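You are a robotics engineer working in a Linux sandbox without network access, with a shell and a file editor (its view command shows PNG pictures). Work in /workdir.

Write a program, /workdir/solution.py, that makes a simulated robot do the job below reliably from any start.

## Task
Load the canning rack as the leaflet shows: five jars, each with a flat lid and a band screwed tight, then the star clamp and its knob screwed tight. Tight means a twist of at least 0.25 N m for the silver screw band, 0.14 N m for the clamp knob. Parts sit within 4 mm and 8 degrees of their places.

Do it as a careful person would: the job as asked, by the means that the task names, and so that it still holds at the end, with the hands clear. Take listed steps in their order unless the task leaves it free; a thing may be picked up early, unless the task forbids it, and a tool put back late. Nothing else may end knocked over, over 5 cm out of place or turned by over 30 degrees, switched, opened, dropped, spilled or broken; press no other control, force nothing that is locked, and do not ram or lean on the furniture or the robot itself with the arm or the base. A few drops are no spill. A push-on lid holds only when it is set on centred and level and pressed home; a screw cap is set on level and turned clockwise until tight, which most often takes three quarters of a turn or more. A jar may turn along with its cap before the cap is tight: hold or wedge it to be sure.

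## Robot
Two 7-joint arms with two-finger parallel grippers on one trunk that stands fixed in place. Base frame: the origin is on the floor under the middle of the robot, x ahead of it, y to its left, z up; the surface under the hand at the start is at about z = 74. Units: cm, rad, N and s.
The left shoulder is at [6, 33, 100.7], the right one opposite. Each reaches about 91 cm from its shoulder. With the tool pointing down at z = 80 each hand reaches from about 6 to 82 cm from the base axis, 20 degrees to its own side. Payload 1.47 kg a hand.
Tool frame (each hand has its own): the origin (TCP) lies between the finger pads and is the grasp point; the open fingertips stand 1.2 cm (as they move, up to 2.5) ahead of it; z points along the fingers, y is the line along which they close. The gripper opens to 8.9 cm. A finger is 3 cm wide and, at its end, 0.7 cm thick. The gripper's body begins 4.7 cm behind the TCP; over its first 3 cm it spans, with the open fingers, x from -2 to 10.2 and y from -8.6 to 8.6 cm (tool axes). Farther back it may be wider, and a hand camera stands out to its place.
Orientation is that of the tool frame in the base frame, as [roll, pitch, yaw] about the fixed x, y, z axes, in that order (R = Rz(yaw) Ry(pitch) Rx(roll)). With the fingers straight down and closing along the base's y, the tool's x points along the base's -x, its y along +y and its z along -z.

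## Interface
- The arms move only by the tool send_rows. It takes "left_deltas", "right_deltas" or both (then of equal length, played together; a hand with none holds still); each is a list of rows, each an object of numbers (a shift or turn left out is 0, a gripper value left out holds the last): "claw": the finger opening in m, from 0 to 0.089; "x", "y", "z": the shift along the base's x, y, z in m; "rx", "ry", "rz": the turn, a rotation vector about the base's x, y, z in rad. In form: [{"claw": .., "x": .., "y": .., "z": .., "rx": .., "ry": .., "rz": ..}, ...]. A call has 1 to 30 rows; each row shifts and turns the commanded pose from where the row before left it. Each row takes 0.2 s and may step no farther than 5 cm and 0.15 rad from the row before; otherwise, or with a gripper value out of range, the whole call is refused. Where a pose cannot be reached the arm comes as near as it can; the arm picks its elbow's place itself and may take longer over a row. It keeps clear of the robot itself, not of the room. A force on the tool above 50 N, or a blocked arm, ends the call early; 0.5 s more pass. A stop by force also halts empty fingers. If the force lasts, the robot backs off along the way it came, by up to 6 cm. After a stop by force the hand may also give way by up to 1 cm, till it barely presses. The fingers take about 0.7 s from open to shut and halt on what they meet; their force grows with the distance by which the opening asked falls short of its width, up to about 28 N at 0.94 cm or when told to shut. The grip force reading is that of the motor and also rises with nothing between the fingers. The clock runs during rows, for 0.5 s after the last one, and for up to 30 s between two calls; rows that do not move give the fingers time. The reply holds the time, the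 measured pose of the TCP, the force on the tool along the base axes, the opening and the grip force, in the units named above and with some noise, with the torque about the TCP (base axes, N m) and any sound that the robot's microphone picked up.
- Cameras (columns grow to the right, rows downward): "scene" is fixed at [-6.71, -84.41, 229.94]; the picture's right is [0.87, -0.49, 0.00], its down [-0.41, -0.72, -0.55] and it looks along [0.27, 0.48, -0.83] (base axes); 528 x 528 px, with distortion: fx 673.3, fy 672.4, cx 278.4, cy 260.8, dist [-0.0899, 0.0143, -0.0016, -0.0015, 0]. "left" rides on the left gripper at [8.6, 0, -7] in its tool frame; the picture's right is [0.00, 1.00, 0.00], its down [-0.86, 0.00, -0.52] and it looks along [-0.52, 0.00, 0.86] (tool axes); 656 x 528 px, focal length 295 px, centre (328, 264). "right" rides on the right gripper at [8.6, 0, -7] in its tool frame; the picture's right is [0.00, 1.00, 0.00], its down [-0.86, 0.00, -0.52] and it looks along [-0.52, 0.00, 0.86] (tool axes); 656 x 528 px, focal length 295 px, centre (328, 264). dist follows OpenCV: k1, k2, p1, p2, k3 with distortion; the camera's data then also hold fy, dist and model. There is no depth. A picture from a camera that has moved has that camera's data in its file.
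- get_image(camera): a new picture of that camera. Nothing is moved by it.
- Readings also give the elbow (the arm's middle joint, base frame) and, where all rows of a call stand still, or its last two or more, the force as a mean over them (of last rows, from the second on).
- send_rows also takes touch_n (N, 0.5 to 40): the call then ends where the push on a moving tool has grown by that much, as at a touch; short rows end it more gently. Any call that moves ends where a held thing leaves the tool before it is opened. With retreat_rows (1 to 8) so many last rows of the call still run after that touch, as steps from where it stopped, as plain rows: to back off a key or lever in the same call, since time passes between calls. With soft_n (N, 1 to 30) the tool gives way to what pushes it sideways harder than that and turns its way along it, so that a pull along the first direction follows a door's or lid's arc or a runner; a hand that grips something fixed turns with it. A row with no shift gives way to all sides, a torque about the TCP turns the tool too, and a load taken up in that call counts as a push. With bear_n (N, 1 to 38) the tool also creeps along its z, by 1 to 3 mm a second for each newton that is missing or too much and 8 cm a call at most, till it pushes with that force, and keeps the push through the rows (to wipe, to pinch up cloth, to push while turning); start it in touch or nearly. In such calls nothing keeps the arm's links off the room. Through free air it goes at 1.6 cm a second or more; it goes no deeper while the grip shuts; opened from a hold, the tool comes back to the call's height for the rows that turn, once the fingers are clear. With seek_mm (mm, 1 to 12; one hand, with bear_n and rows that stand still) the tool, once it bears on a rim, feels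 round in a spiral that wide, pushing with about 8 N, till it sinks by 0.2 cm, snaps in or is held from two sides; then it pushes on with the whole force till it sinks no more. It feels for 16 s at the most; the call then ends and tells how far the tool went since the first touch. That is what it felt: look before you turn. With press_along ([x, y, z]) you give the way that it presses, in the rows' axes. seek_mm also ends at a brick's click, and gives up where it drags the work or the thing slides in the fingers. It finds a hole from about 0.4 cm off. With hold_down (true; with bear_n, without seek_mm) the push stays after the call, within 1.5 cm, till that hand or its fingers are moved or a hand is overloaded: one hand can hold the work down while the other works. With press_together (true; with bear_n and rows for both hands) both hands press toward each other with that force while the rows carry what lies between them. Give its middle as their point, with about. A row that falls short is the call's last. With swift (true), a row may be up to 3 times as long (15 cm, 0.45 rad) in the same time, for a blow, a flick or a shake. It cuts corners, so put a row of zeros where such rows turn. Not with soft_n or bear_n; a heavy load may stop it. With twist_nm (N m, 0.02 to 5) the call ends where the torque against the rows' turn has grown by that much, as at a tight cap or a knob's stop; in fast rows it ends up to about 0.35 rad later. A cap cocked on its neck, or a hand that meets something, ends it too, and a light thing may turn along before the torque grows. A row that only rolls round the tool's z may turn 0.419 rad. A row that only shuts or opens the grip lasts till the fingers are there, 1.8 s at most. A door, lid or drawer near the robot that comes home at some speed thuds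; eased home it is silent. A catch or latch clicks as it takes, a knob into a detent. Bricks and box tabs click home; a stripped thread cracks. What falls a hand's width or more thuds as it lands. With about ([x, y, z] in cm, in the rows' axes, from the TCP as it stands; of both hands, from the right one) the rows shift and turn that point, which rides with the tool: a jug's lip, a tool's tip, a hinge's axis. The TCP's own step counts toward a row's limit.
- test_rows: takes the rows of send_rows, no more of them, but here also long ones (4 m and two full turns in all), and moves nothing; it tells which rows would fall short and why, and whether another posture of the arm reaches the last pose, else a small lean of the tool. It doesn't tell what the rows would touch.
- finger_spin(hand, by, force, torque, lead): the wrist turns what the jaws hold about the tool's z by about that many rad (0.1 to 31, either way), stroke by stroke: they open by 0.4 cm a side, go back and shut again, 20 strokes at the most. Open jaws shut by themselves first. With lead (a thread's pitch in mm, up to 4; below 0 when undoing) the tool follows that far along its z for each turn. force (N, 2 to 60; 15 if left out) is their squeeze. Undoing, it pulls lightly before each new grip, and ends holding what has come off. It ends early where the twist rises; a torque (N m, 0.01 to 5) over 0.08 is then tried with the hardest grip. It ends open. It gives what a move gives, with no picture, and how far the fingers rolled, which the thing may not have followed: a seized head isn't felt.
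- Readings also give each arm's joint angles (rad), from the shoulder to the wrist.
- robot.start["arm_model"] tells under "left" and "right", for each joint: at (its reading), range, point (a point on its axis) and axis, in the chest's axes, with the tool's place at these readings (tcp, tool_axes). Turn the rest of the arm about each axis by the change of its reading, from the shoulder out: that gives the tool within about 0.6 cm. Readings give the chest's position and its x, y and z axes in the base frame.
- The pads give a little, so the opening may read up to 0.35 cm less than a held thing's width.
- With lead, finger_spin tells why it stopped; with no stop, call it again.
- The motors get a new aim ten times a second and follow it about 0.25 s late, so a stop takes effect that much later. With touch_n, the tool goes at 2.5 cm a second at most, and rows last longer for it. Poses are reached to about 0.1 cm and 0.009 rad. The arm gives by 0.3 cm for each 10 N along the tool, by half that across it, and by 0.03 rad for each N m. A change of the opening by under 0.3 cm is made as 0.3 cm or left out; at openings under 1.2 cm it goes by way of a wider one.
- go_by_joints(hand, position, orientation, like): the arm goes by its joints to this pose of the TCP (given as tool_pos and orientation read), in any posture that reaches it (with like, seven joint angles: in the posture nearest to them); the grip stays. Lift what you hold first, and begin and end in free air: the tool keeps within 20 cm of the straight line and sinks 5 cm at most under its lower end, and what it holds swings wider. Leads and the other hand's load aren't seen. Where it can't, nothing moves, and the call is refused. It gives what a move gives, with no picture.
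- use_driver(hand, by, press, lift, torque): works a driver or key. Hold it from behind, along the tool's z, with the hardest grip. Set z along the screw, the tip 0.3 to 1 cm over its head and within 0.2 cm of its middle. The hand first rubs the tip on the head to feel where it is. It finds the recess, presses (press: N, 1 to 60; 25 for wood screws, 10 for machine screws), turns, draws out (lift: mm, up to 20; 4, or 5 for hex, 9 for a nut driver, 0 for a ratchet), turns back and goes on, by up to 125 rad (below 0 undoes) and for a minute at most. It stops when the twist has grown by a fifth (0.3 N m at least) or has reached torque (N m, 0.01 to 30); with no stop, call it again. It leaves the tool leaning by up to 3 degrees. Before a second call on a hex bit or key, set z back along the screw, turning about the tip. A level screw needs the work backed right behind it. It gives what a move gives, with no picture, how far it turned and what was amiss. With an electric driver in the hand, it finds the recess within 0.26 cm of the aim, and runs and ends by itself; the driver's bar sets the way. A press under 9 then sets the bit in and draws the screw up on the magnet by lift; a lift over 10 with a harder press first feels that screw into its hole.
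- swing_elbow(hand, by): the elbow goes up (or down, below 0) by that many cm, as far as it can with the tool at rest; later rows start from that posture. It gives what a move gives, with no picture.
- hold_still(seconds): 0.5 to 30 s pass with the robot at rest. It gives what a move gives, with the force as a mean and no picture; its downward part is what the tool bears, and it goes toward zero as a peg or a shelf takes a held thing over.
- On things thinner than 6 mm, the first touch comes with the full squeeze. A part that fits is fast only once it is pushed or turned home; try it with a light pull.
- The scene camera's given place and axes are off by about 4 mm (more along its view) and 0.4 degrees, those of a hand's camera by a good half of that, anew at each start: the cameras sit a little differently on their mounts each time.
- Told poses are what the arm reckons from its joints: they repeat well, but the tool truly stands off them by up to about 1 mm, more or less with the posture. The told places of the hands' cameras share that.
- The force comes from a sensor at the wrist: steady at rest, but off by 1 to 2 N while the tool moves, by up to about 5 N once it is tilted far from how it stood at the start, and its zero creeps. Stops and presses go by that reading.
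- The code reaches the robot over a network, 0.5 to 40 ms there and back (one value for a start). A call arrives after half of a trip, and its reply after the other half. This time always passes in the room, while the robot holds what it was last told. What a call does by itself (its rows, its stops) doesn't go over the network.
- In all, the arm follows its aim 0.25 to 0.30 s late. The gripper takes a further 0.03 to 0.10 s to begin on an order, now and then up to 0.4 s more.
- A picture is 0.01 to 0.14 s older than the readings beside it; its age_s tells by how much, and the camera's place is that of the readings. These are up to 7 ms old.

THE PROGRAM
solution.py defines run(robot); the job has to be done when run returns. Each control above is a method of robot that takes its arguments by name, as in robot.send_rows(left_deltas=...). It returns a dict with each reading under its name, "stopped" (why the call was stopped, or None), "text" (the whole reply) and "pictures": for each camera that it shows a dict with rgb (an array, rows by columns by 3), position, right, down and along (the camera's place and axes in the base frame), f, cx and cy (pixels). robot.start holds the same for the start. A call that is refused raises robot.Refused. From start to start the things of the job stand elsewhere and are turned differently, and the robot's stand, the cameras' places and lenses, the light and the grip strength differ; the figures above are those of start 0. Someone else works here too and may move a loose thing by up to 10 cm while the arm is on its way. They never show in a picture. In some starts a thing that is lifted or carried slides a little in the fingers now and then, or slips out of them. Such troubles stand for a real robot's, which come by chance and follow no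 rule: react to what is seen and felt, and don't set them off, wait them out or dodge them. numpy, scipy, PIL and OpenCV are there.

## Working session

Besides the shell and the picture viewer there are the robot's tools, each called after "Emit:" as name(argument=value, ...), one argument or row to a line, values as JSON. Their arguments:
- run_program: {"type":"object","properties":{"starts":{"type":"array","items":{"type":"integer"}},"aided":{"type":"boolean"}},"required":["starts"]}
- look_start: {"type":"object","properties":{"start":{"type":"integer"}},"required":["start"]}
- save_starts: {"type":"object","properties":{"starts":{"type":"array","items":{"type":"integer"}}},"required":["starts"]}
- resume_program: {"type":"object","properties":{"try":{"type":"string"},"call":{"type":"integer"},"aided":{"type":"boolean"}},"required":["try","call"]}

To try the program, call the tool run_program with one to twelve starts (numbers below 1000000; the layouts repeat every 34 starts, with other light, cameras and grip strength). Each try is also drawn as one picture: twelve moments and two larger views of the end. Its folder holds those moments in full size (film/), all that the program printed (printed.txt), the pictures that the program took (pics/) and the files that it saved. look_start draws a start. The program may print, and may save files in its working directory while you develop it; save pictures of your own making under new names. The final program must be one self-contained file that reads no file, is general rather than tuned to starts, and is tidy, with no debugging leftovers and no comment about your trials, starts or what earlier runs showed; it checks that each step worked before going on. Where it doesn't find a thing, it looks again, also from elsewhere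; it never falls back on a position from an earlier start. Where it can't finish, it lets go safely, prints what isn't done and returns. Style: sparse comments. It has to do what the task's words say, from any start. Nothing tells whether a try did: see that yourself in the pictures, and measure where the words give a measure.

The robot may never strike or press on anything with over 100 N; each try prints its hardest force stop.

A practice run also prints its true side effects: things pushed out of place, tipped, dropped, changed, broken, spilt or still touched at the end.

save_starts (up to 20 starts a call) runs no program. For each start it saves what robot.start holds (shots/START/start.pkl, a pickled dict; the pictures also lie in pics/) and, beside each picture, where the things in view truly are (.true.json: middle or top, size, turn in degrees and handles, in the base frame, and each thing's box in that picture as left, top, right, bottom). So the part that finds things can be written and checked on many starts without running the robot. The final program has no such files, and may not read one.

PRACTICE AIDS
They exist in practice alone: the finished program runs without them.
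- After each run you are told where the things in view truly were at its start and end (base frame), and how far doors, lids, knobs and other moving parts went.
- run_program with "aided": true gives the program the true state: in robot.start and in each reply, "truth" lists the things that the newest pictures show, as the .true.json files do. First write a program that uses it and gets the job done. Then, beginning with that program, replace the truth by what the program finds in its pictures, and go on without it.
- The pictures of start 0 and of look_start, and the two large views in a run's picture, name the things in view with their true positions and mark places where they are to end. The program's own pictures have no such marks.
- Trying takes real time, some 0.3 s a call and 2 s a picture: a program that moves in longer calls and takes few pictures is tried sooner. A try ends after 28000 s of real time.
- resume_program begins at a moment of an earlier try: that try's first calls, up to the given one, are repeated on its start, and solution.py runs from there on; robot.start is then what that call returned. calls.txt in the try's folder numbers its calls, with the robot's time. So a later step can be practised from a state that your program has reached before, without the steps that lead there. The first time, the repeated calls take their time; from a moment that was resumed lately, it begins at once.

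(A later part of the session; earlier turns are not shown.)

View /workdir/dev/top0.png

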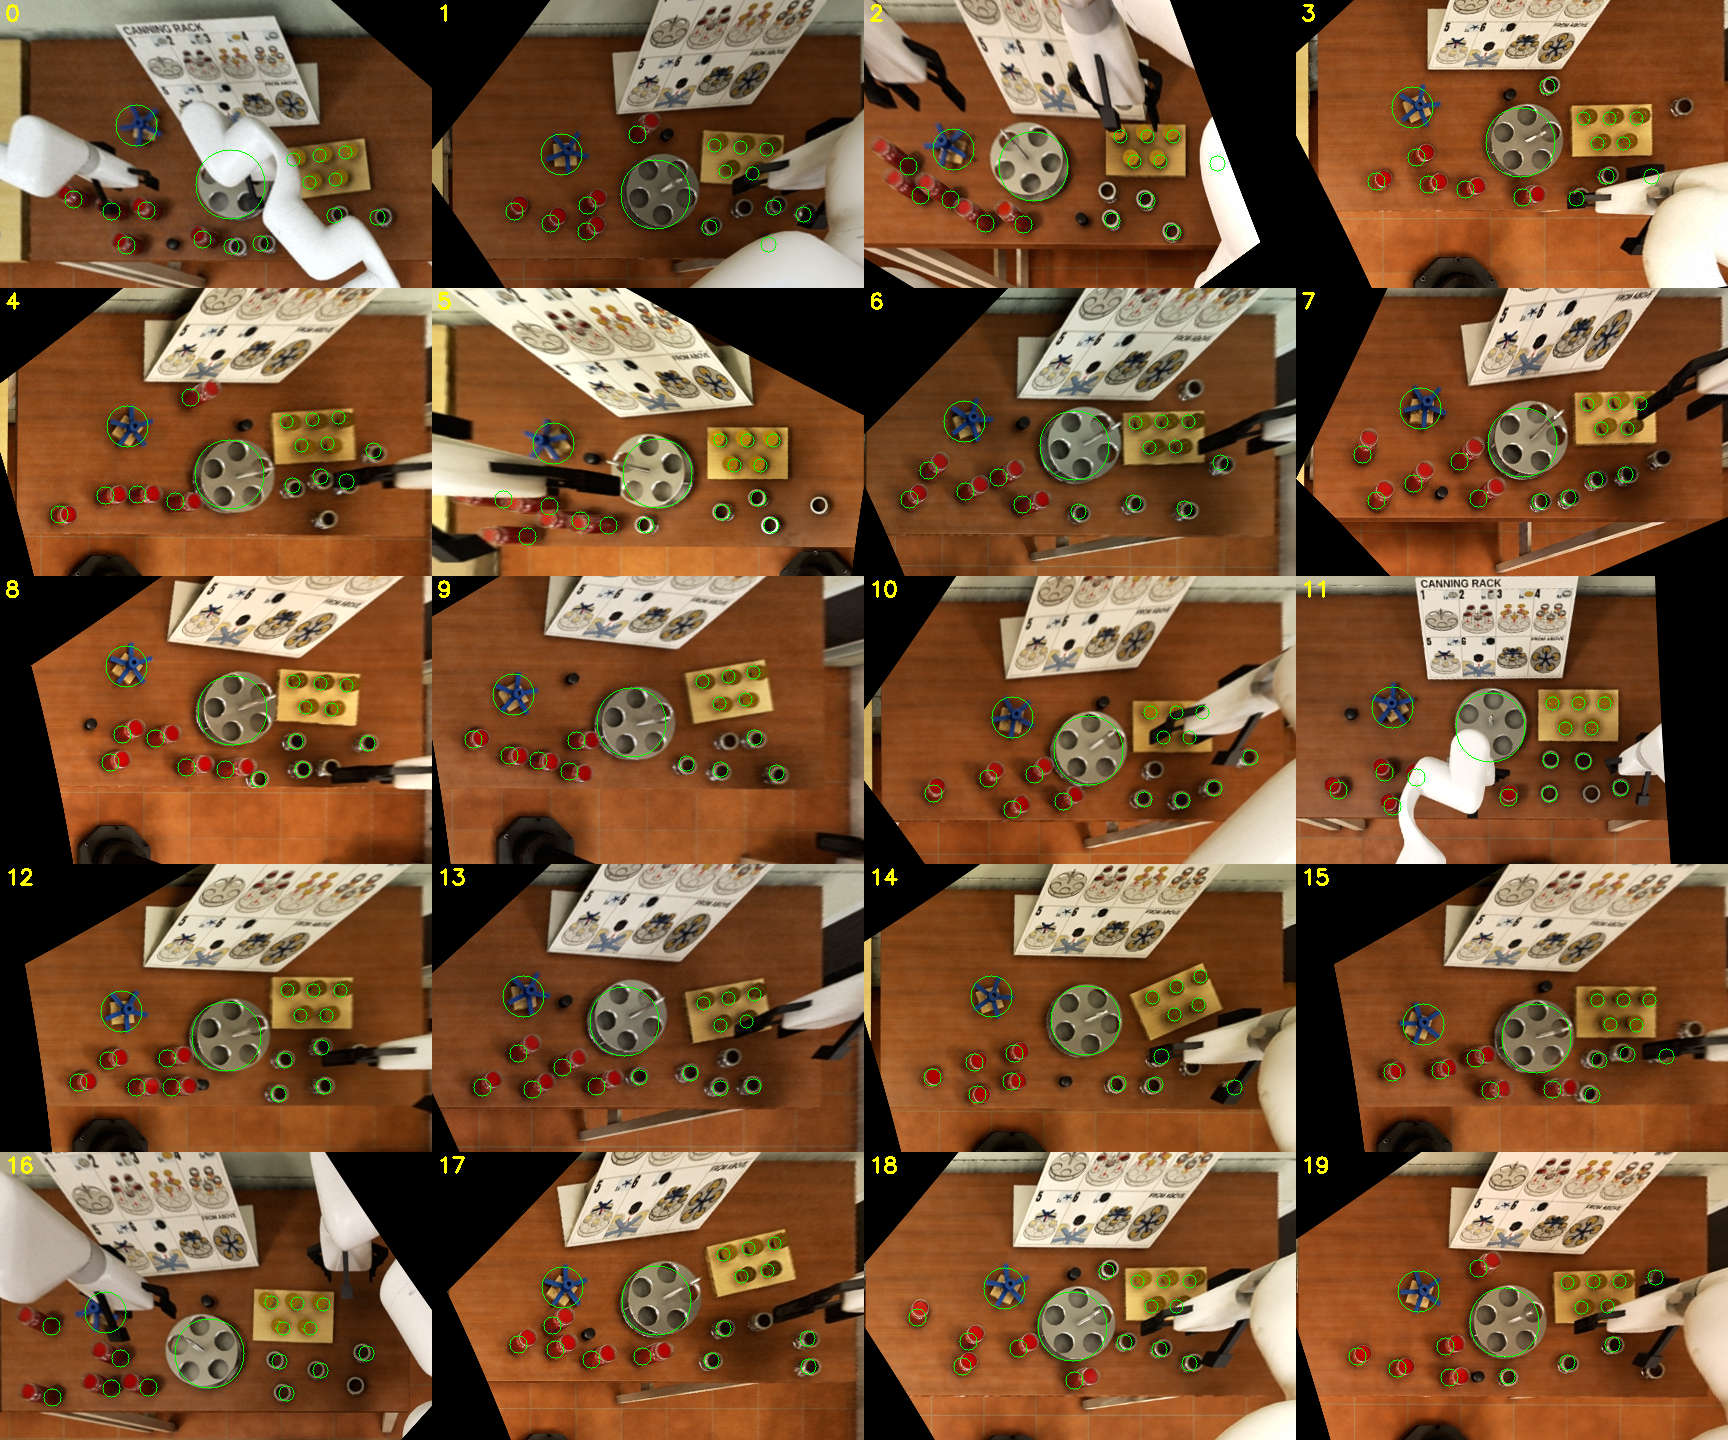

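View /workdir/dev/top1.png

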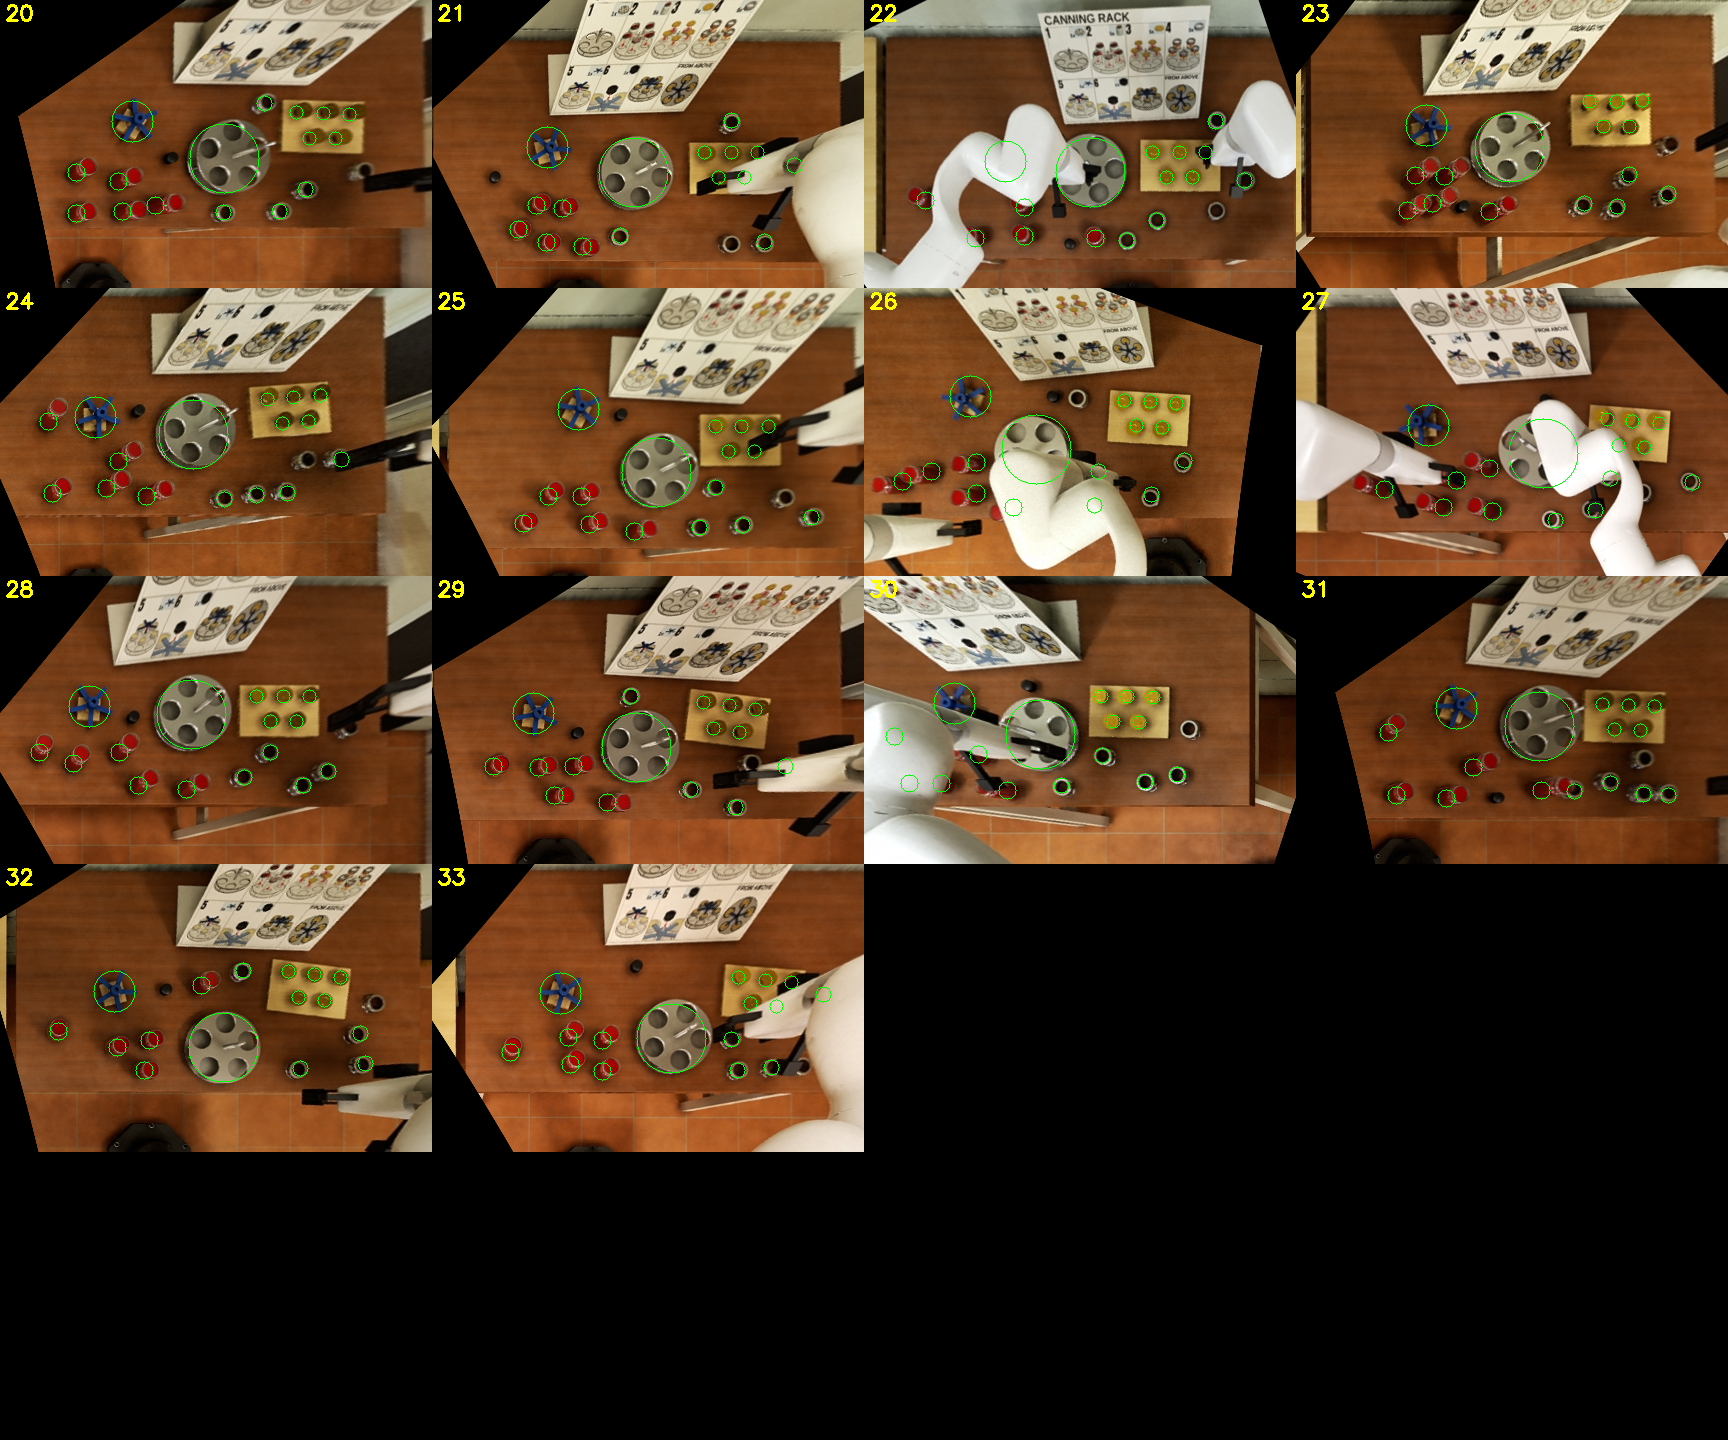

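```bash
cd /workdir; cat > dev/base.py <<'E'
import numpy as np, cv2, time, pickle
from scipy.spatial.transform import Rotation as Rot
DOWN=np.diag([-1.,1.,-1.])
def Rz(a): return Rot.from_rotvec([0,0,a]).as_matrix()
def Ry(a): return Rot.from_rotvec([0,a,0]).as_matrix()
class Bot:
    def __init__(s,robot):
        s.r=robot; s.last=robot.start
    def pos(s,h): return np.array(s.last[h+'_tool_pos'],float)
    def rot(s,h): return Rot.from_euler('xyz',s.last[h+'_orientation']).as_matrix()
    def show(s,h,tag=''):
        l=s.last
        print(tag,'t',l['time'],'p',l[h+'_tool_pos'],'o',l[h+'_orientation'],'F',l[h+'_contact_force'],'T',l[h+'_wrist_torque'],'gap',l[h+'_finger_gap'],l[h+'_finger_force'],'j',l[h+'_joint angles'],'stop',l['stopped'],'pics',list(l.get('pictures',{})))
    def send(s,h,rows,**k):
        s.last=s.r.send_rows(**{h+'_deltas':rows},**k); return s.last
    def rows(s,d,w=(0,0,0),step=4.5,claw=None,astep=0.14):
        d=np.array(d,float);w=np.array(w,float)
        n=int(max(1,np.ceil(np.linalg.norm(d)/step),np.ceil(np.linalg.norm(w)/astep)))
        r=dict(zip(['x','y','z','rx','ry','rz'],map(float,[*(d/100/n),*(w/n)])))
        if claw is not None: r['claw']=claw/100
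        return [dict(r) for _ in range(n)]
    def go(s,h,p,R=None,step=4.5,claw=None,**k):
        w=(0,0,0) if R is None else Rot.from_matrix(R@s.rot(h).T).as_rotvec()
        rows=s.rows(np.array(p)-s.pos(h),w,step,claw)
        for i in range(0,len(rows),30):
            s.send(h,rows[i:i+30],**k)
            if s.last['stopped']: break
        return s.last
    def grip(s,h,w): return s.send(h,[{'claw':w/100}])
    def pic(s,c,name=None):
        r=s.r.get_image(camera=c); p=r['pictures'][c]
        if name: pickle.dump({'pic':p,'truth':r.get('truth'),'last':{k:v for k,v in s.last.items() if k!='pictures'}},open(name+'.pkl','wb'))
        return p
E
cat > dev/e1.py <<'E'
def run(robot):
    import os; print(os.getcwd(), os.listdir('.'), [a for a in dir(robot) if a[0]!='_'])
    b=Bot(robot)
    t0=time.time()
    b.go('right',[40,-35,105]); b.show('right'); print(b.last['text'], time.time()-t0)
    b.go('left',[60,12,103],Ry(-0.5)@DOWN); b.show('left'); b.pic('left','leaf1')
    b.go('left',[66,12,100],Ry(-0.3)@DOWN); b.show('left'); b.pic('left','leaf2')
    b.go('left',[64,2,100],Ry(-0.3)@DOWN); b.show('left'); b.pic('left','leaf3')
    b.go('left',[55,8,92],DOWN); b.show('left'); b.pic('left','rack1')
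    b.go('left',[71,37,86],DOWN); b.show('left'); b.pic('left','star1')
    b.go('left',[44,34,88],DOWN); b.show('left'); b.pic('left','jar1')
    b.go('left',[36,26,88],DOWN); b.show('left'); b.pic('left','knob1')
    b.go('right',[54,-22,84],DOWN); b.show('right'); b.pic('right','lid1')
    b.go('right',[43,-24,80],DOWN); b.show('right'); b.pic('right','band1')
    r=robot.get_image(camera='scene'); print(r.keys(), r['text'])
E
cat dev/base.py dev/e1.py > solution.py
```

```text
(no output)
```

Emit:
run_program(
  starts=[0],
  aided=true,
)

```text
start 0: the program ran to its end; ended at 15 s after 20 calls; force stops 0; side effects: none; picture: runs/004_start0/film.png
truly, at the start (base frame, cm): round canning rack middle [52.4, 8.0, 79.6], turned -91.0 degrees; open strawberry jam jar middle [44.1, 34.3, 77.6], turned -109.0 degrees; flat gold lid middle [60.3, -11.8, 76.0], turned -83.0 degrees; open strawberry jam jar middle [35.1, 16.6, 77.6], turned 43.0 degrees; flat gold lid middle [61.3, -19.9, 76.0], turned -83.0 degrees; open strawberry jam jar middle [33.3, 40.4, 77.6], turned -31.0 degrees; flat gold lid middle [62.3, -28.1, 76.0], turned -83.0 degrees; open strawberry jam jar middle [44.0, 45.1, 77.6], turned 13.0 degrees; flat gold lid middle [53.0, -16.8, 76.0], turned -83.0 degrees; open strawberry jam jar middle [47.8, 57.0, 77.6], turned 97.0 degrees; flat gold lid middle [54.0, -24.9, 76.0], turned -83.0 degrees; blue star clamp middle [70.9, 37.2, 77.0], turned -63.0 degrees; silver screw band middle [32.9, 7.7, 74.7], turned 11.0 degrees; silver screw band middle [33.8, -1.5, 74.7], turned 65.0 degrees; silver screw band middle [42.8, -24.4, 74.7], turned 98.0 degrees; silver screw band middle [42.1, -38.0, 74.7], turned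 -27.0 degrees
truly, at the end (base frame, cm): round canning rack middle [52.4, 8.0, 79.6], turned -91.0 degrees; open strawberry jam jar middle [44.1, 34.3, 77.6], turned -109.0 degrees; flat gold lid middle [60.3, -11.8, 76.0], turned -83.0 degrees; open strawberry jam jar middle [35.1, 16.6, 77.6], turned 43.0 degrees; flat gold lid middle [61.3, -19.9, 76.0], turned -83.0 degrees; open strawberry jam jar middle [33.3, 40.4, 77.6], turned -31.0 degrees; flat gold lid middle [62.3, -28.1, 76.0], turned -83.0 degrees; open strawberry jam jar middle [44.0, 45.1, 77.6], turned 13.0 degrees; flat gold lid middle [53.0, -16.8, 76.0], turned -83.0 degrees; open strawberry jam jar middle [47.8, 57.0, 77.6], turned 97.0 degrees; flat gold lid middle [54.0, -24.9, 76.0], turned -83.0 degrees; blue star clamp middle [70.9, 37.2, 77.0], turned -63.0 degrees; silver screw band middle [32.9, 7.7, 74.7], turned 11.0 degrees; silver screw band middle [33.8, -1.5, 74.7], turned 65.0 degrees; silver screw band middle [42.8, -24.4, 74.7], turned 98.0 degrees; silver screw band middle [42.1, -38.0, 74.7], turned -27.0 degrees
4
left_tool_pos: [42.39, 18.58, 101.71]
left_orientation: [-3.142, 0.0, -3.142]
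left_contact_force: [0.1, 0.1, -0.1]
left_wrist_torque: [-0.02, 0.02, 0.01]
left_finger_gap: 8.88
left_finger_force: 0.0
left_joint angles: [0.675, -0.302, -0.264, 2.194, -0.082, 1.241, -2.693]
left_elbow: [3.79, 36.51, 130.19]
right_tool_pos: [39.96, -34.98, 104.99]
right_orientation: [3.14, -0.002, -3.14]
right_contact_force: [-0.1, -0.1, 0.0]
right_wrist_torque: [0.01, 0.01, 0.0]
right_finger_gap: 8.88
right_finger_force: 0.0
right_joint angles: [1.194, -0.867, -0.838, 2.206, -0.6, 1.599, -2.592]
right_elbow: [2.18, -53.09, 122.31]
right joints allow a turn about the tool's z of: [6.283, -1.222]
chest position: [0.0, 0.01, 100.71]
chest axes: [[1.0, 0.0, 0.0], [0.0, 1.0, 0.0], [0.0, 0.0, 1.0]] 2.530431032180786
 t 2.9 p [59.98, 11.94, 103.0] o [-3.141, 0.494, 3.141] F [0.3, 0.0, -0.3] T [-0.01, 0.01, 0.01] gap 8.88 0.1 j [0.648, 0.033, -0.225, 1.991, -0.3, 0.682, -2.527] stop None pics []
 t 3.9 p [65.99, 12.03, 100.08] o [3.14, 0.302, 3.14] F [0.2, 0.0, 0.7] T [-0.01, 0.05, 0.02] gap 8.88 0.2 j [0.548, 0.342, -0.213, 1.602, -0.042, 0.922, -2.765] stop None pics []
 t 5.1 p [64.04, 2.09, 99.95] o [3.136, 0.304, -3.142] F [0.3, 0.7, 0.2] T [-0.1, 0.04, -0.02] gap 8.88 0.0 j [0.663, 0.438, -0.161, 1.457, -0.105, 0.99, -2.569] stop None pics []
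 t 6.4 p [54.97, 7.97, 91.95] o [-3.131, 0.002, 3.142] F [0.0, 0.2, 0.0] T [-0.03, 0.0, 0.0] gap 8.88 0.0 j [0.614, 0.307, -0.162, 1.794, 0.066, 1.04, -2.716] stop None pics []
 t 8.6 p [70.98, 36.9, 86.14] o [3.14, -0.003, 3.138] F [-0.2, -0.2, 0.2] T [0.0, -0.03, 0.01] gap 8.88 0.1 j [-0.293, 0.759, 0.349, 1.293, -0.265, 1.138, -3.065] stop None pics []
 t 10.9 p [43.97, 34.14, 87.87] o [3.14, 0.002, -3.133] F [0.2, 0.5, 0.1] T [-0.05, 0.02, 0.0] gap 8.88 0.1 j [-2.039, 0.384, 2.032, 2.482, -0.45, 0.887, -2.812] stop None pics []
 t 12.1 p [35.99, 25.99, 88.01] o [3.135, 0.003, -3.14] F [0.1, 0.4, 0.4] T [-0.06, 0.02, 0.0] gap 8.88 0.1 j [-2.133, 0.595, 2.365, 2.704, -0.513, 0.955, -2.499] stop None pics []
 t 14.0 p [53.97, -21.94, 83.96] o [-3.14, -0.007, 3.141] F [0.0, -0.1, 0.0] T [0.01, -0.01, 0.0] gap 8.88 0.0 j [2.253, -0.639, -1.913, 2.072, -0.742, 0.983, -2.4] stop None pics []
 t 15.2 p [42.98, -24.08, 79.99] o [3.142, 0.012, 3.14] F [-0.5, -0.5, 0.0] T [0.06, -0.05, -0.01] gap 8.88 0.0 j [1.838, -0.482, -1.655, 2.527, -0.782, 0.719, -2.332] stop None pics []
dict_keys(['stopped', 'text', 'taken', 'truth', 'pictures']) taken
```

```bash
cd /workdir; ls runs/004_start0 runs/004_start0/*/; head -12 runs/004_start0/printed.txt | cut -c1-400; cat runs/004_start0/calls.txt | cut -c1-200 | head -8
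cat > dev/mont.py <<'E'
import sys,pickle,numpy as np,cv2
from PIL import Image
def load(f):
    if f.endswith('.pkl'): return pickle.load(open(f,'rb'))['pic']['rgb']
    return np.array(Image.open(f).convert('RGB'))
def mont(ims,out,cols=2,scale=1):
    h=max(i.shape[0] for i in ims);w=max(i.shape[1] for i in ims)
    ims=[np.pad(i,((0,h-i.shape[0]),(0,w-i.shape[1]),(0,0))) for i in ims]
    while len(ims)%cols: ims.append(ims[0]*0)
    m=np.vstack([np.hstack(ims[r:r+cols]) for r in range(0,len(ims),cols)])
    if scale!=1: m=cv2.resize(m,None,fx=scale,fy=scale,interpolation=cv2.INTER_CUBIC if scale>1 else cv2.INTER_AREA)
    Image.fromarray(m).save(out)
if __name__=='__main__':
    mont([load(f) for f in sys.argv[4:]],sys.argv[1],int(sys.argv[2]),float(sys.argv[3]))
E
```

```text
runs/004_start0:
band1.pkl
calls.txt
film
film.png
jar1.pkl
knob1.pkl
leaf1.pkl
leaf2.pkl
leaf3.pkl
lid1.pkl
pics
printed.txt
rack1.pkl
solution.py
star1.pkl

runs/004_start0/film/:
00_0s.png
01_0s.png
02_5s.png
03_5s.png
04_5s.png
05_11s.png
06_11s.png
07_15s.png
08_15s.png
09_15s.png
10_15s.png
11_15s.png

runs/004_start0/pics/:
000_left.json
000_left.png
000_right.json
000_right.png
000_scene.json
000_scene.png
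003_left.json
003_left.png
005_left.json
005_left.png
008_left.json
008_left.png
010_left.json
010_left.png
012_left.json
012_left.png
015_left.json
015_left.png
017_left.json
017_left.png
019_right.json
019_right.png
021_right.json
021_right.png
022_scene.json
022_scene.png
/workdir/runs/004_start0 ['.link', 'solution.py', 'printed.txt', 'pics'] ['Refused', 'start']
 t 1.4 p [39.96, -34.98, 104.99] o [3.14, -0.002, -3.14] F [-0.1, -0.1, 0.0] T [0.01, 0.01, 0.0] gap 8.88 0.0 j [1.194, -0.867, -0.838, 2.206, -0.6, 1.599, -2.592] stop None pics []
time: 1.4
left_tool_pos: [42.39, 18.58, 101.71]
left_orientation: [-3.142, 0.0, -3.142]
left_contact_force: [0.1, 0.1, -0.1]
left_wrist_torque: [-0.02, 0.02, 0.01]
left_finger_gap: 8.88
left_finger_force: 0.0
left_joint angles: [0.675, -0.302, -0.264, 2.194, -0.082, 1.241, -2.693]
left_elbow: [3.79, 36.51, 130.19]
right_tool_pos: [39.96, -34.98, 104.99]
1 1.4 s send_rows
2 2.9 s send_rows
3 2.9 s get_image
4 3.9 s send_rows
5 3.9 s get_image
6 5.1 s send_rows
7 5.1 s get_image
8 6.4 s send_rows
```

```bash
cd /workdir; python3 -c "
import sys; sys.path.insert(0,'dev')
from mont import *
r='runs/004_start0/'
mont([load(r+'leaf2.pkl')[::-1,::-1],load(r+'leaf1.pkl')[::-1,::-1]],'dev/v.png',2,1.45)
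mont([load(r+n+'.pkl') for n in ['rack1','star1','jar1','knob1','lid1','band1']],'dev/v2.png',3,1)
"
```

```text
(no output)
```

View /workdir/dev/v.png

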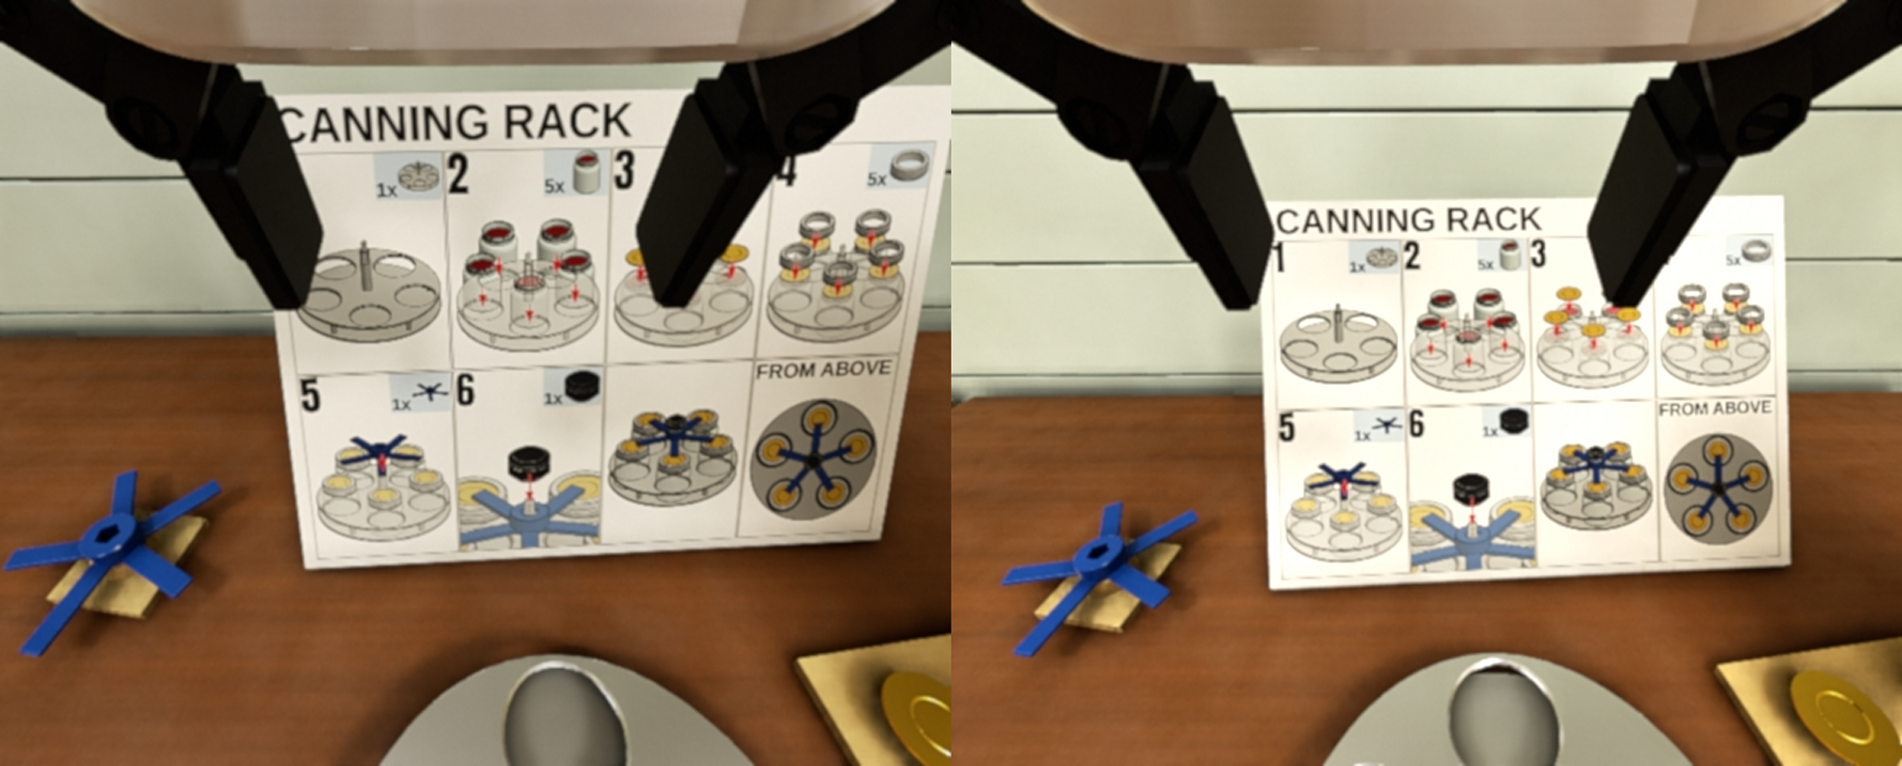

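View /workdir/dev/v2.png

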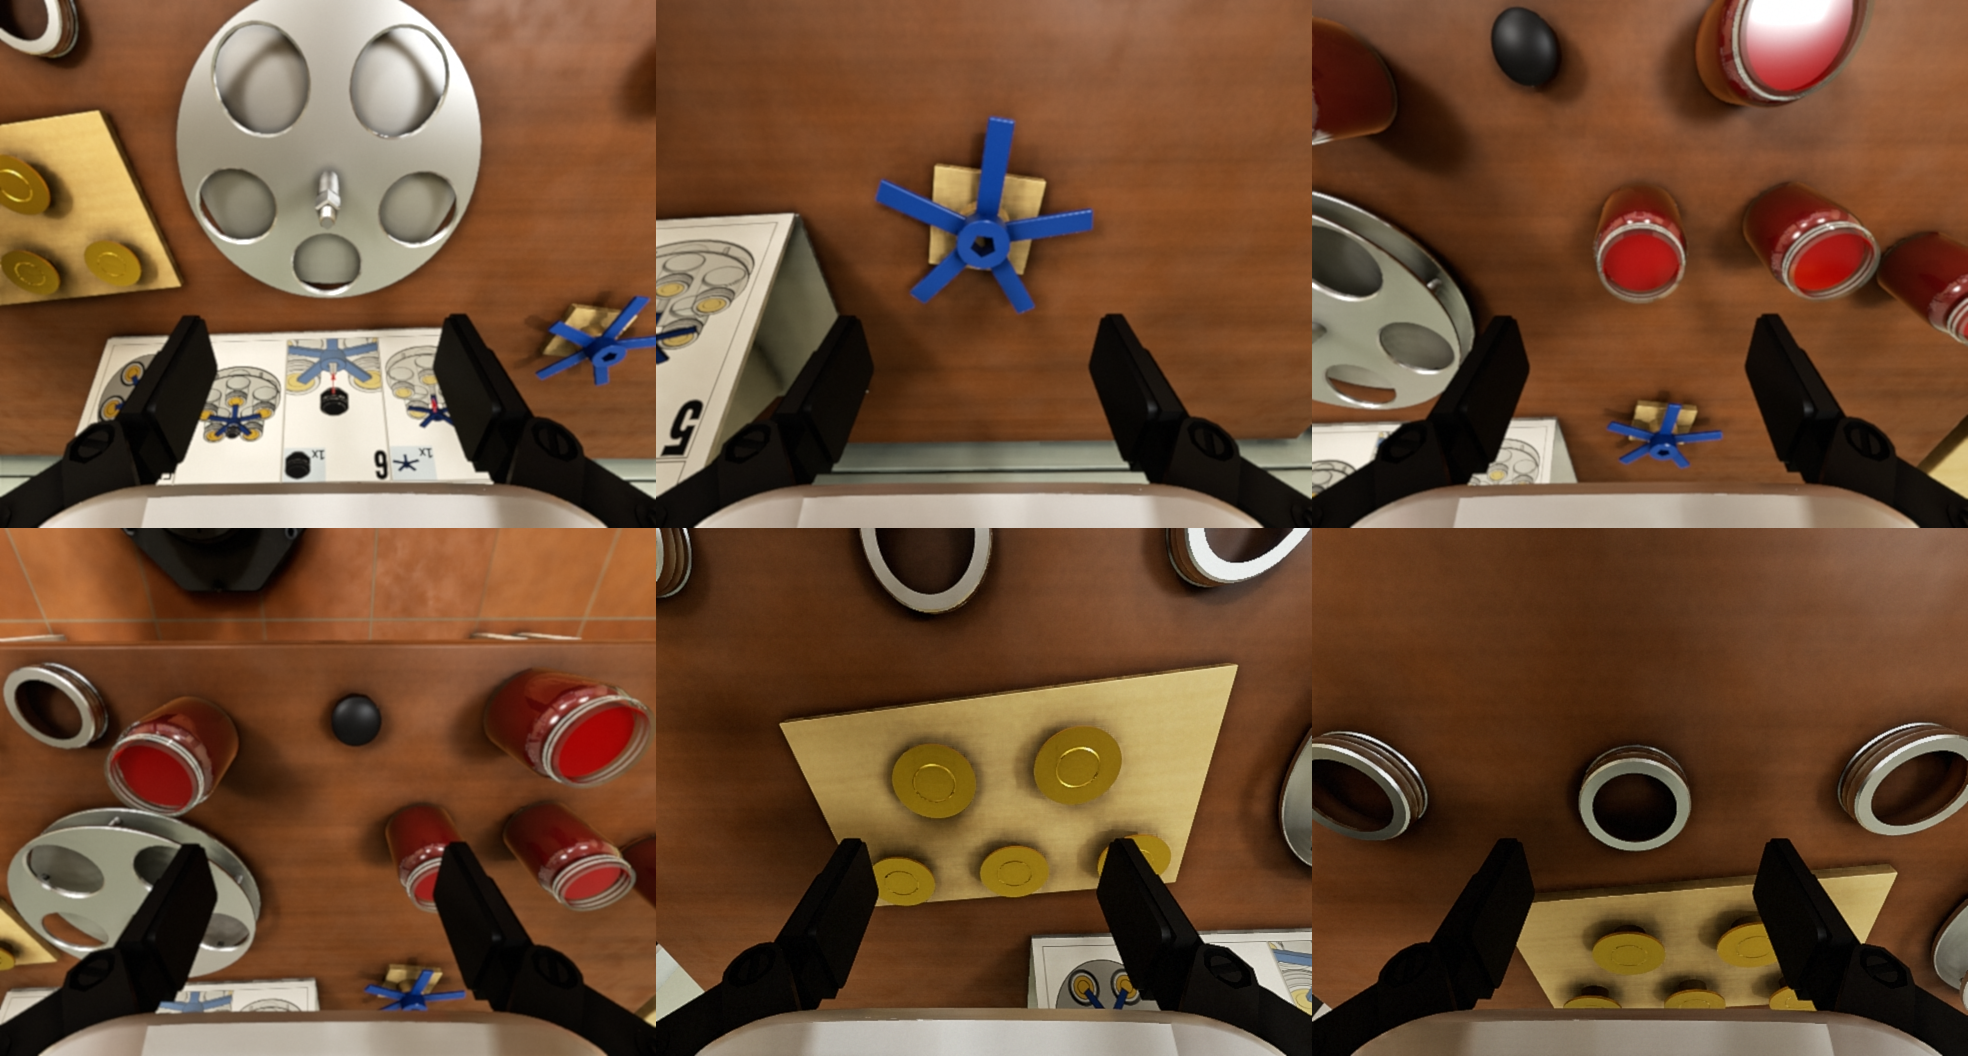

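```bash
cd /workdir; cat > dev/e2.py <<'E'
def run(robot):
    b=Bot(robot)
    T=Ry(-0.75)@DOWN
    b.go('right',[45,-35,105])
    def look(h,p,R,n):
        b.go(h,[p[0],p[1],98],R); b.go(h,p,R); b.show(h,n); b.pic(h,n); b.go(h,[p[0],p[1],98],R)
    look('left',[54,8,88],T,'post')
    look('left',[60,8,90],DOWN,'post_top')
    look('left',[71,37,81],T,'star')
    look('left',[77,37,81],DOWN,'star_top')
    look('left',[45,34,85],T,'jar')
    look('left',[35,27,82],Rz(0)@Ry(-0.6)@DOWN,'knob')
    b.go('left',[45,35,105],DOWN)
    look('right',[53,-17,80],T,'lid')
    look('right',[42,-38,79],T,'band')
    look('right',[48,-38,78],DOWN,'band_top')
E
cat dev/base.py dev/e2.py > solution.py
```

```text
(no output)
```

Emit:
run_program(
  starts=[0],
  aided=true,
)

```text
start 0: the program ran to its end; ended at 48 s after 38 calls; force stops 0; side effects: none; picture: runs/005_start0/film.png
truly, at the start (base frame, cm): round canning rack middle [52.4, 8.0, 79.6], turned -91.0 degrees; open strawberry jam jar middle [44.1, 34.3, 77.6], turned -109.0 degrees; flat gold lid middle [60.3, -11.8, 76.0], turned -83.0 degrees; open strawberry jam jar middle [35.1, 16.6, 77.6], turned 43.0 degrees; flat gold lid middle [61.3, -19.9, 76.0], turned -83.0 degrees; open strawberry jam jar middle [33.3, 40.4, 77.6], turned -31.0 degrees; flat gold lid middle [62.3, -28.1, 76.0], turned -83.0 degrees; open strawberry jam jar middle [44.0, 45.1, 77.6], turned 13.0 degrees; flat gold lid middle [53.0, -16.8, 76.0], turned -83.0 degrees; open strawberry jam jar middle [47.8, 57.0, 77.6], turned 97.0 degrees; flat gold lid middle [54.0, -24.9, 76.0], turned -83.0 degrees; blue star clamp middle [70.9, 37.2, 77.0], turned -63.0 degrees; silver screw band middle [32.9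, 7.7, 74.7], turned 11.0 degrees; silver screw band middle [33.8, -1.5, 74.7], turned 65.0 degrees; silver screw band middle [42.8, -24.4, 74.7], turned 98.0 degrees; silver screw band middle [42.1, -38.0, 74.7], turned -27.0 degrees
truly, at the end (base frame, cm): round canning rack middle [52.4, 8.0, 79.6], turned -91.0 degrees; open strawberry jam jar middle [44.1, 34.3, 77.6], turned -109.0 degrees; flat gold lid middle [60.3, -11.8, 76.0], turned -83.0 degrees; open strawberry jam jar middle [35.1, 16.6, 77.6], turned 43.0 degrees; flat gold lid middle [61.3, -19.9, 76.0], turned -83.0 degrees; open strawberry jam jar middle [33.3, 40.4, 77.6], turned -31.0 degrees; flat gold lid middle [62.3, -28.1, 76.0], turned -83.0 degrees; open strawberry jam jar middle [44.0, 45.1, 77.6], turned 13.0 degrees; flat gold lid middle [53.0, -16.8, 76.0], turned -83.0 degrees; open strawberry jam jar middle [47.8, 57.0, 77.6], turned 97.0 degrees; flat gold lid middle [54.0, -24.9, 76.0], turned -83.0 degrees; blue star clamp middle [70.9, 37.2, 77.0], turned -63.0 degrees; silver screw band middle [32.9, 7.7, 74.7], turned 11.0 degrees; silver screw band middle [33.8, -1.5, 74.7], turned 65.0 degrees; silver screw band middle [42.8, -24.4, 74.7], turned 98.0 degrees; silver screw band middle [42.1, -38.0, 74.7], turned -27.0 degrees
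post t 4.3 p [54.06, 8.01, 87.97] o [-3.138, 0.752, -3.14] F [0.7, -0.2, -0.1] T [0.01, 0.06, 0.03] gap 8.88 0.0 j [0.497, 0.148, -0.005, 2.293, -1.543, 0.325, -1.225] stop None pics []
post_top t 8.4 p [60.04, 8.06, 90.23] o [-3.136, -0.002, -3.138] F [-0.1, 0.2, 0.9] T [-0.03, -0.01, 0.01] gap 8.88 0.4 j [0.436, 0.476, -0.009, 1.588, 0.01, 1.077, -2.714] stop None pics []
star t 14.4 p [71.01, 37.02, 81.05] o [3.141, 0.749, -3.136] F [0.4, -0.2, 0.2] T [0.0, 0.06, 0.03] gap 8.88 0.1 j [-0.024, 0.63, -0.173, 2.037, -0.606, -0.325, -2.608] stop None pics []
star_top t 19.9 p [77.07, 36.99, 81.03] o [-3.142, 0.002, -3.136] F [0.1, 0.3, 0.0] T [-0.04, 0.02, 0.0] gap 8.88 0.1 j [-0.265, 1.171, 0.543, 0.756, -0.515, 1.309, -3.026] stop None pics []
jar t 25.9 p [45.01, 33.99, 85.03] o [-3.141, 0.75, 3.141] F [0.3, 0.1, 0.1] T [-0.03, 0.03, 0.0] gap 8.88 0.0 j [-2.082, 0.723, 1.745, 2.8, -2.227, 0.433, -1.553] stop None pics []
knob t 30.2 p [35.12, 27.04, 91.02] o [-3.138, 0.6, -3.138] F [0.3, -0.2, 0.2] T [0.01, 0.05, 0.02] gap 8.88 0.0 j [-2.672, 1.079, 2.756, 3.157, -0.883, 0.574, -2.311] stop None pics []
lid t 36.2 p [52.95, -16.92, 79.98] o [3.138, 0.752, 3.14] F [-0.9, -0.3, 0.8] T [-0.01, 0.05, 0.03] gap 8.88 0.2 j [0.916, 0.318, -0.581, 2.3, -2.433, 0.168, -0.319] stop None pics []
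band t 41.3 p [42.05, -38.03, 79.01] o [-3.135, 0.749, 3.14] F [-1.0, -0.2, 0.8] T [-0.02, 0.03, 0.02] gap 8.88 0.1 j [0.981, -1.173, -1.806, 2.88, -2.48, 0.674, -1.92] stop None pics []
band_top t 46.3 p [48.04, -37.85, 78.06] o [3.14, 0.0, -3.14] F [0.0, -0.3, 0.4] T [0.02, -0.02, 0.0] gap 8.88 0.1 j [1.751, -0.653, -1.881, 2.351, -0.925, 0.808, -2.604] stop None pics []
```

```bash
cd /workdir; python3 -c "
import sys; sys.path.insert(0,'dev')
from mont import *
r='runs/005_start0/'
def cr(n,cx,cy,h=120):
    im=load(r+n+'.pkl'); return im[max(0,cy-h):cy+h,cx-h:cx+h][::-1,::-1]
mont([cr('post',328,200),cr('post_top',328,130),cr('star',328,200),cr('star_top',328,150),cr('jar',328,170),cr('knob',328,120),cr('lid',328,200),cr('band',328,200)],'dev/v.png',4,2)
"
```

```text
(no output)
```

View /workdir/dev/v.png

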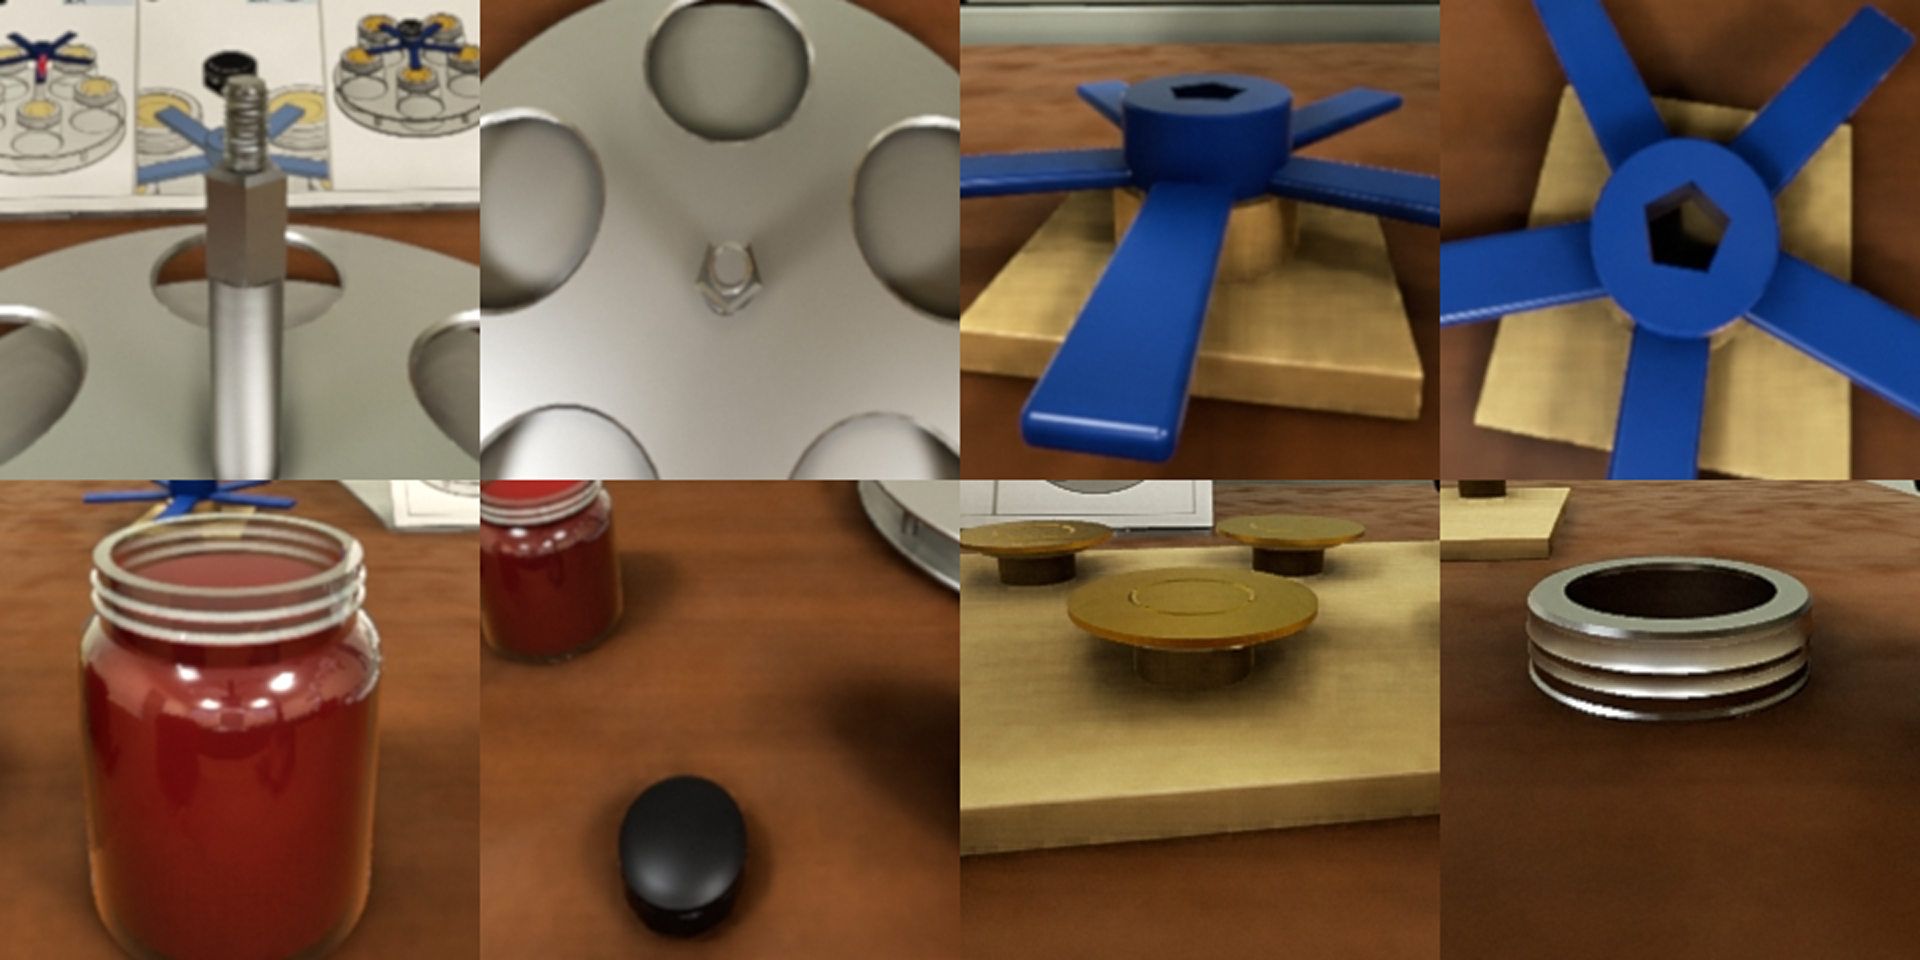

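```bash
cd /workdir; cat > dev/geo.py <<'E'
import pickle,numpy as np,cv2,sys
from PIL import Image
sys.path.insert(0,'dev')
from mont import mont
def L(f): return pickle.load(open(f,'rb'))['pic']
def proj(p,P):
    P=np.asarray(P,float)-p['position']
    c=P@p['along'];a=P@p['right']/c;b=P@p['down']/c
    if 'dist' in p:
        k1,k2,p1,p2,k3=p['dist'];r=a*a+b*b;g=1+k1*r+k2*r*r
        a,b=a*g+2*p1*a*b+p2*(r+2*a*a),b*g+p1*(r+2*b*b)+2*p2*a*b
    return np.stack([a*p['f']+p['cx'],b*p.get('fy',p['f'])+p['cy']],-1)
def plane(p,o,u,v,hw,hh,s,grid=1):
    a=(np.arange(int(2*hw*s))+.5)/s-hw; b=hh-(np.arange(int(2*hh*s))+.5)/s
    P=np.array(o,float)+a[None,:,None]*np.array(u,float)+b[:,None,None]*np.array(v,float)
    q=proj(p,P).astype('f4')
    im=cv2.remap(p['rgb'],q[...,0],q[...,1],cv2.INTER_CUBIC)
    if grid:
        ov=im.copy()
        for k in np.arange(-30,30,grid):
            c=(0,255,0) if k else (255,255,0)
            cv2.line(ov,(int((k+hw)*s),0),(int((k+hw)*s),9999),c,1); cv2.line(ov,(0,int((hh-k)*s)),(9999,int((hh-k)*s)),c,1)
        im=cv2.addWeighted(im,.7,ov,.3,0)
    return im
def top(p,o,h,s,grid=1): return plane(p,o,[0,-1,0],[1,0,0],h,h,s,grid)
def side(p,o,hw,hh,s,grid=1): return plane(p,o,[0,-1,0],[0,0,1],hw,hh,s,grid)
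E
python3 -c "
import sys; sys.path.insert(0,'dev')
from geo import *
r='runs/005_start0/'
print([k for k in pickle.load(open(r+'post.pkl','rb'))['truth']][:2])
mont([side(L(r+'post.pkl'),[52.4,8,82],4,4,60),side(L(r+'star.pkl'),[70.9,37.2,77],4,4,60),side(L(r+'jar.pkl'),[44.1,34.3,78],4,4,60),side(L(r+'lid.pkl'),[53,-16.8,76],4,4,60),side(L(r+'band.pkl'),[42.1,-38,74],4,4,60),
top(L(r+'star_top.pkl'),[70.9,37.2,77.8],4,60),top(L(r+'band_top.pkl'),[42.1,-38,75.5],4,60),top(L('runs/004_start0/rack1.pkl'),[52.4,8,76.5],12,20)],'dev/v.png',4,1)
"
```

```text
[{'name': 'round canning rack', 'centre': [52.4, 8.0, 79.6], 'size': [22.0, 22.0, 11.2], 'yaw': -91.0, 'tilt': 0, 'foot_top_z': [74.0, 85.2]}, {'name': 'open strawberry jam jar', 'centre': [44.1, 34.3, 77.6], 'size': [5.8, 5.8, 7.2], 'yaw': -109.0, 'tilt': 0, 'foot_top_z': [74.0, 81.2]}]
```

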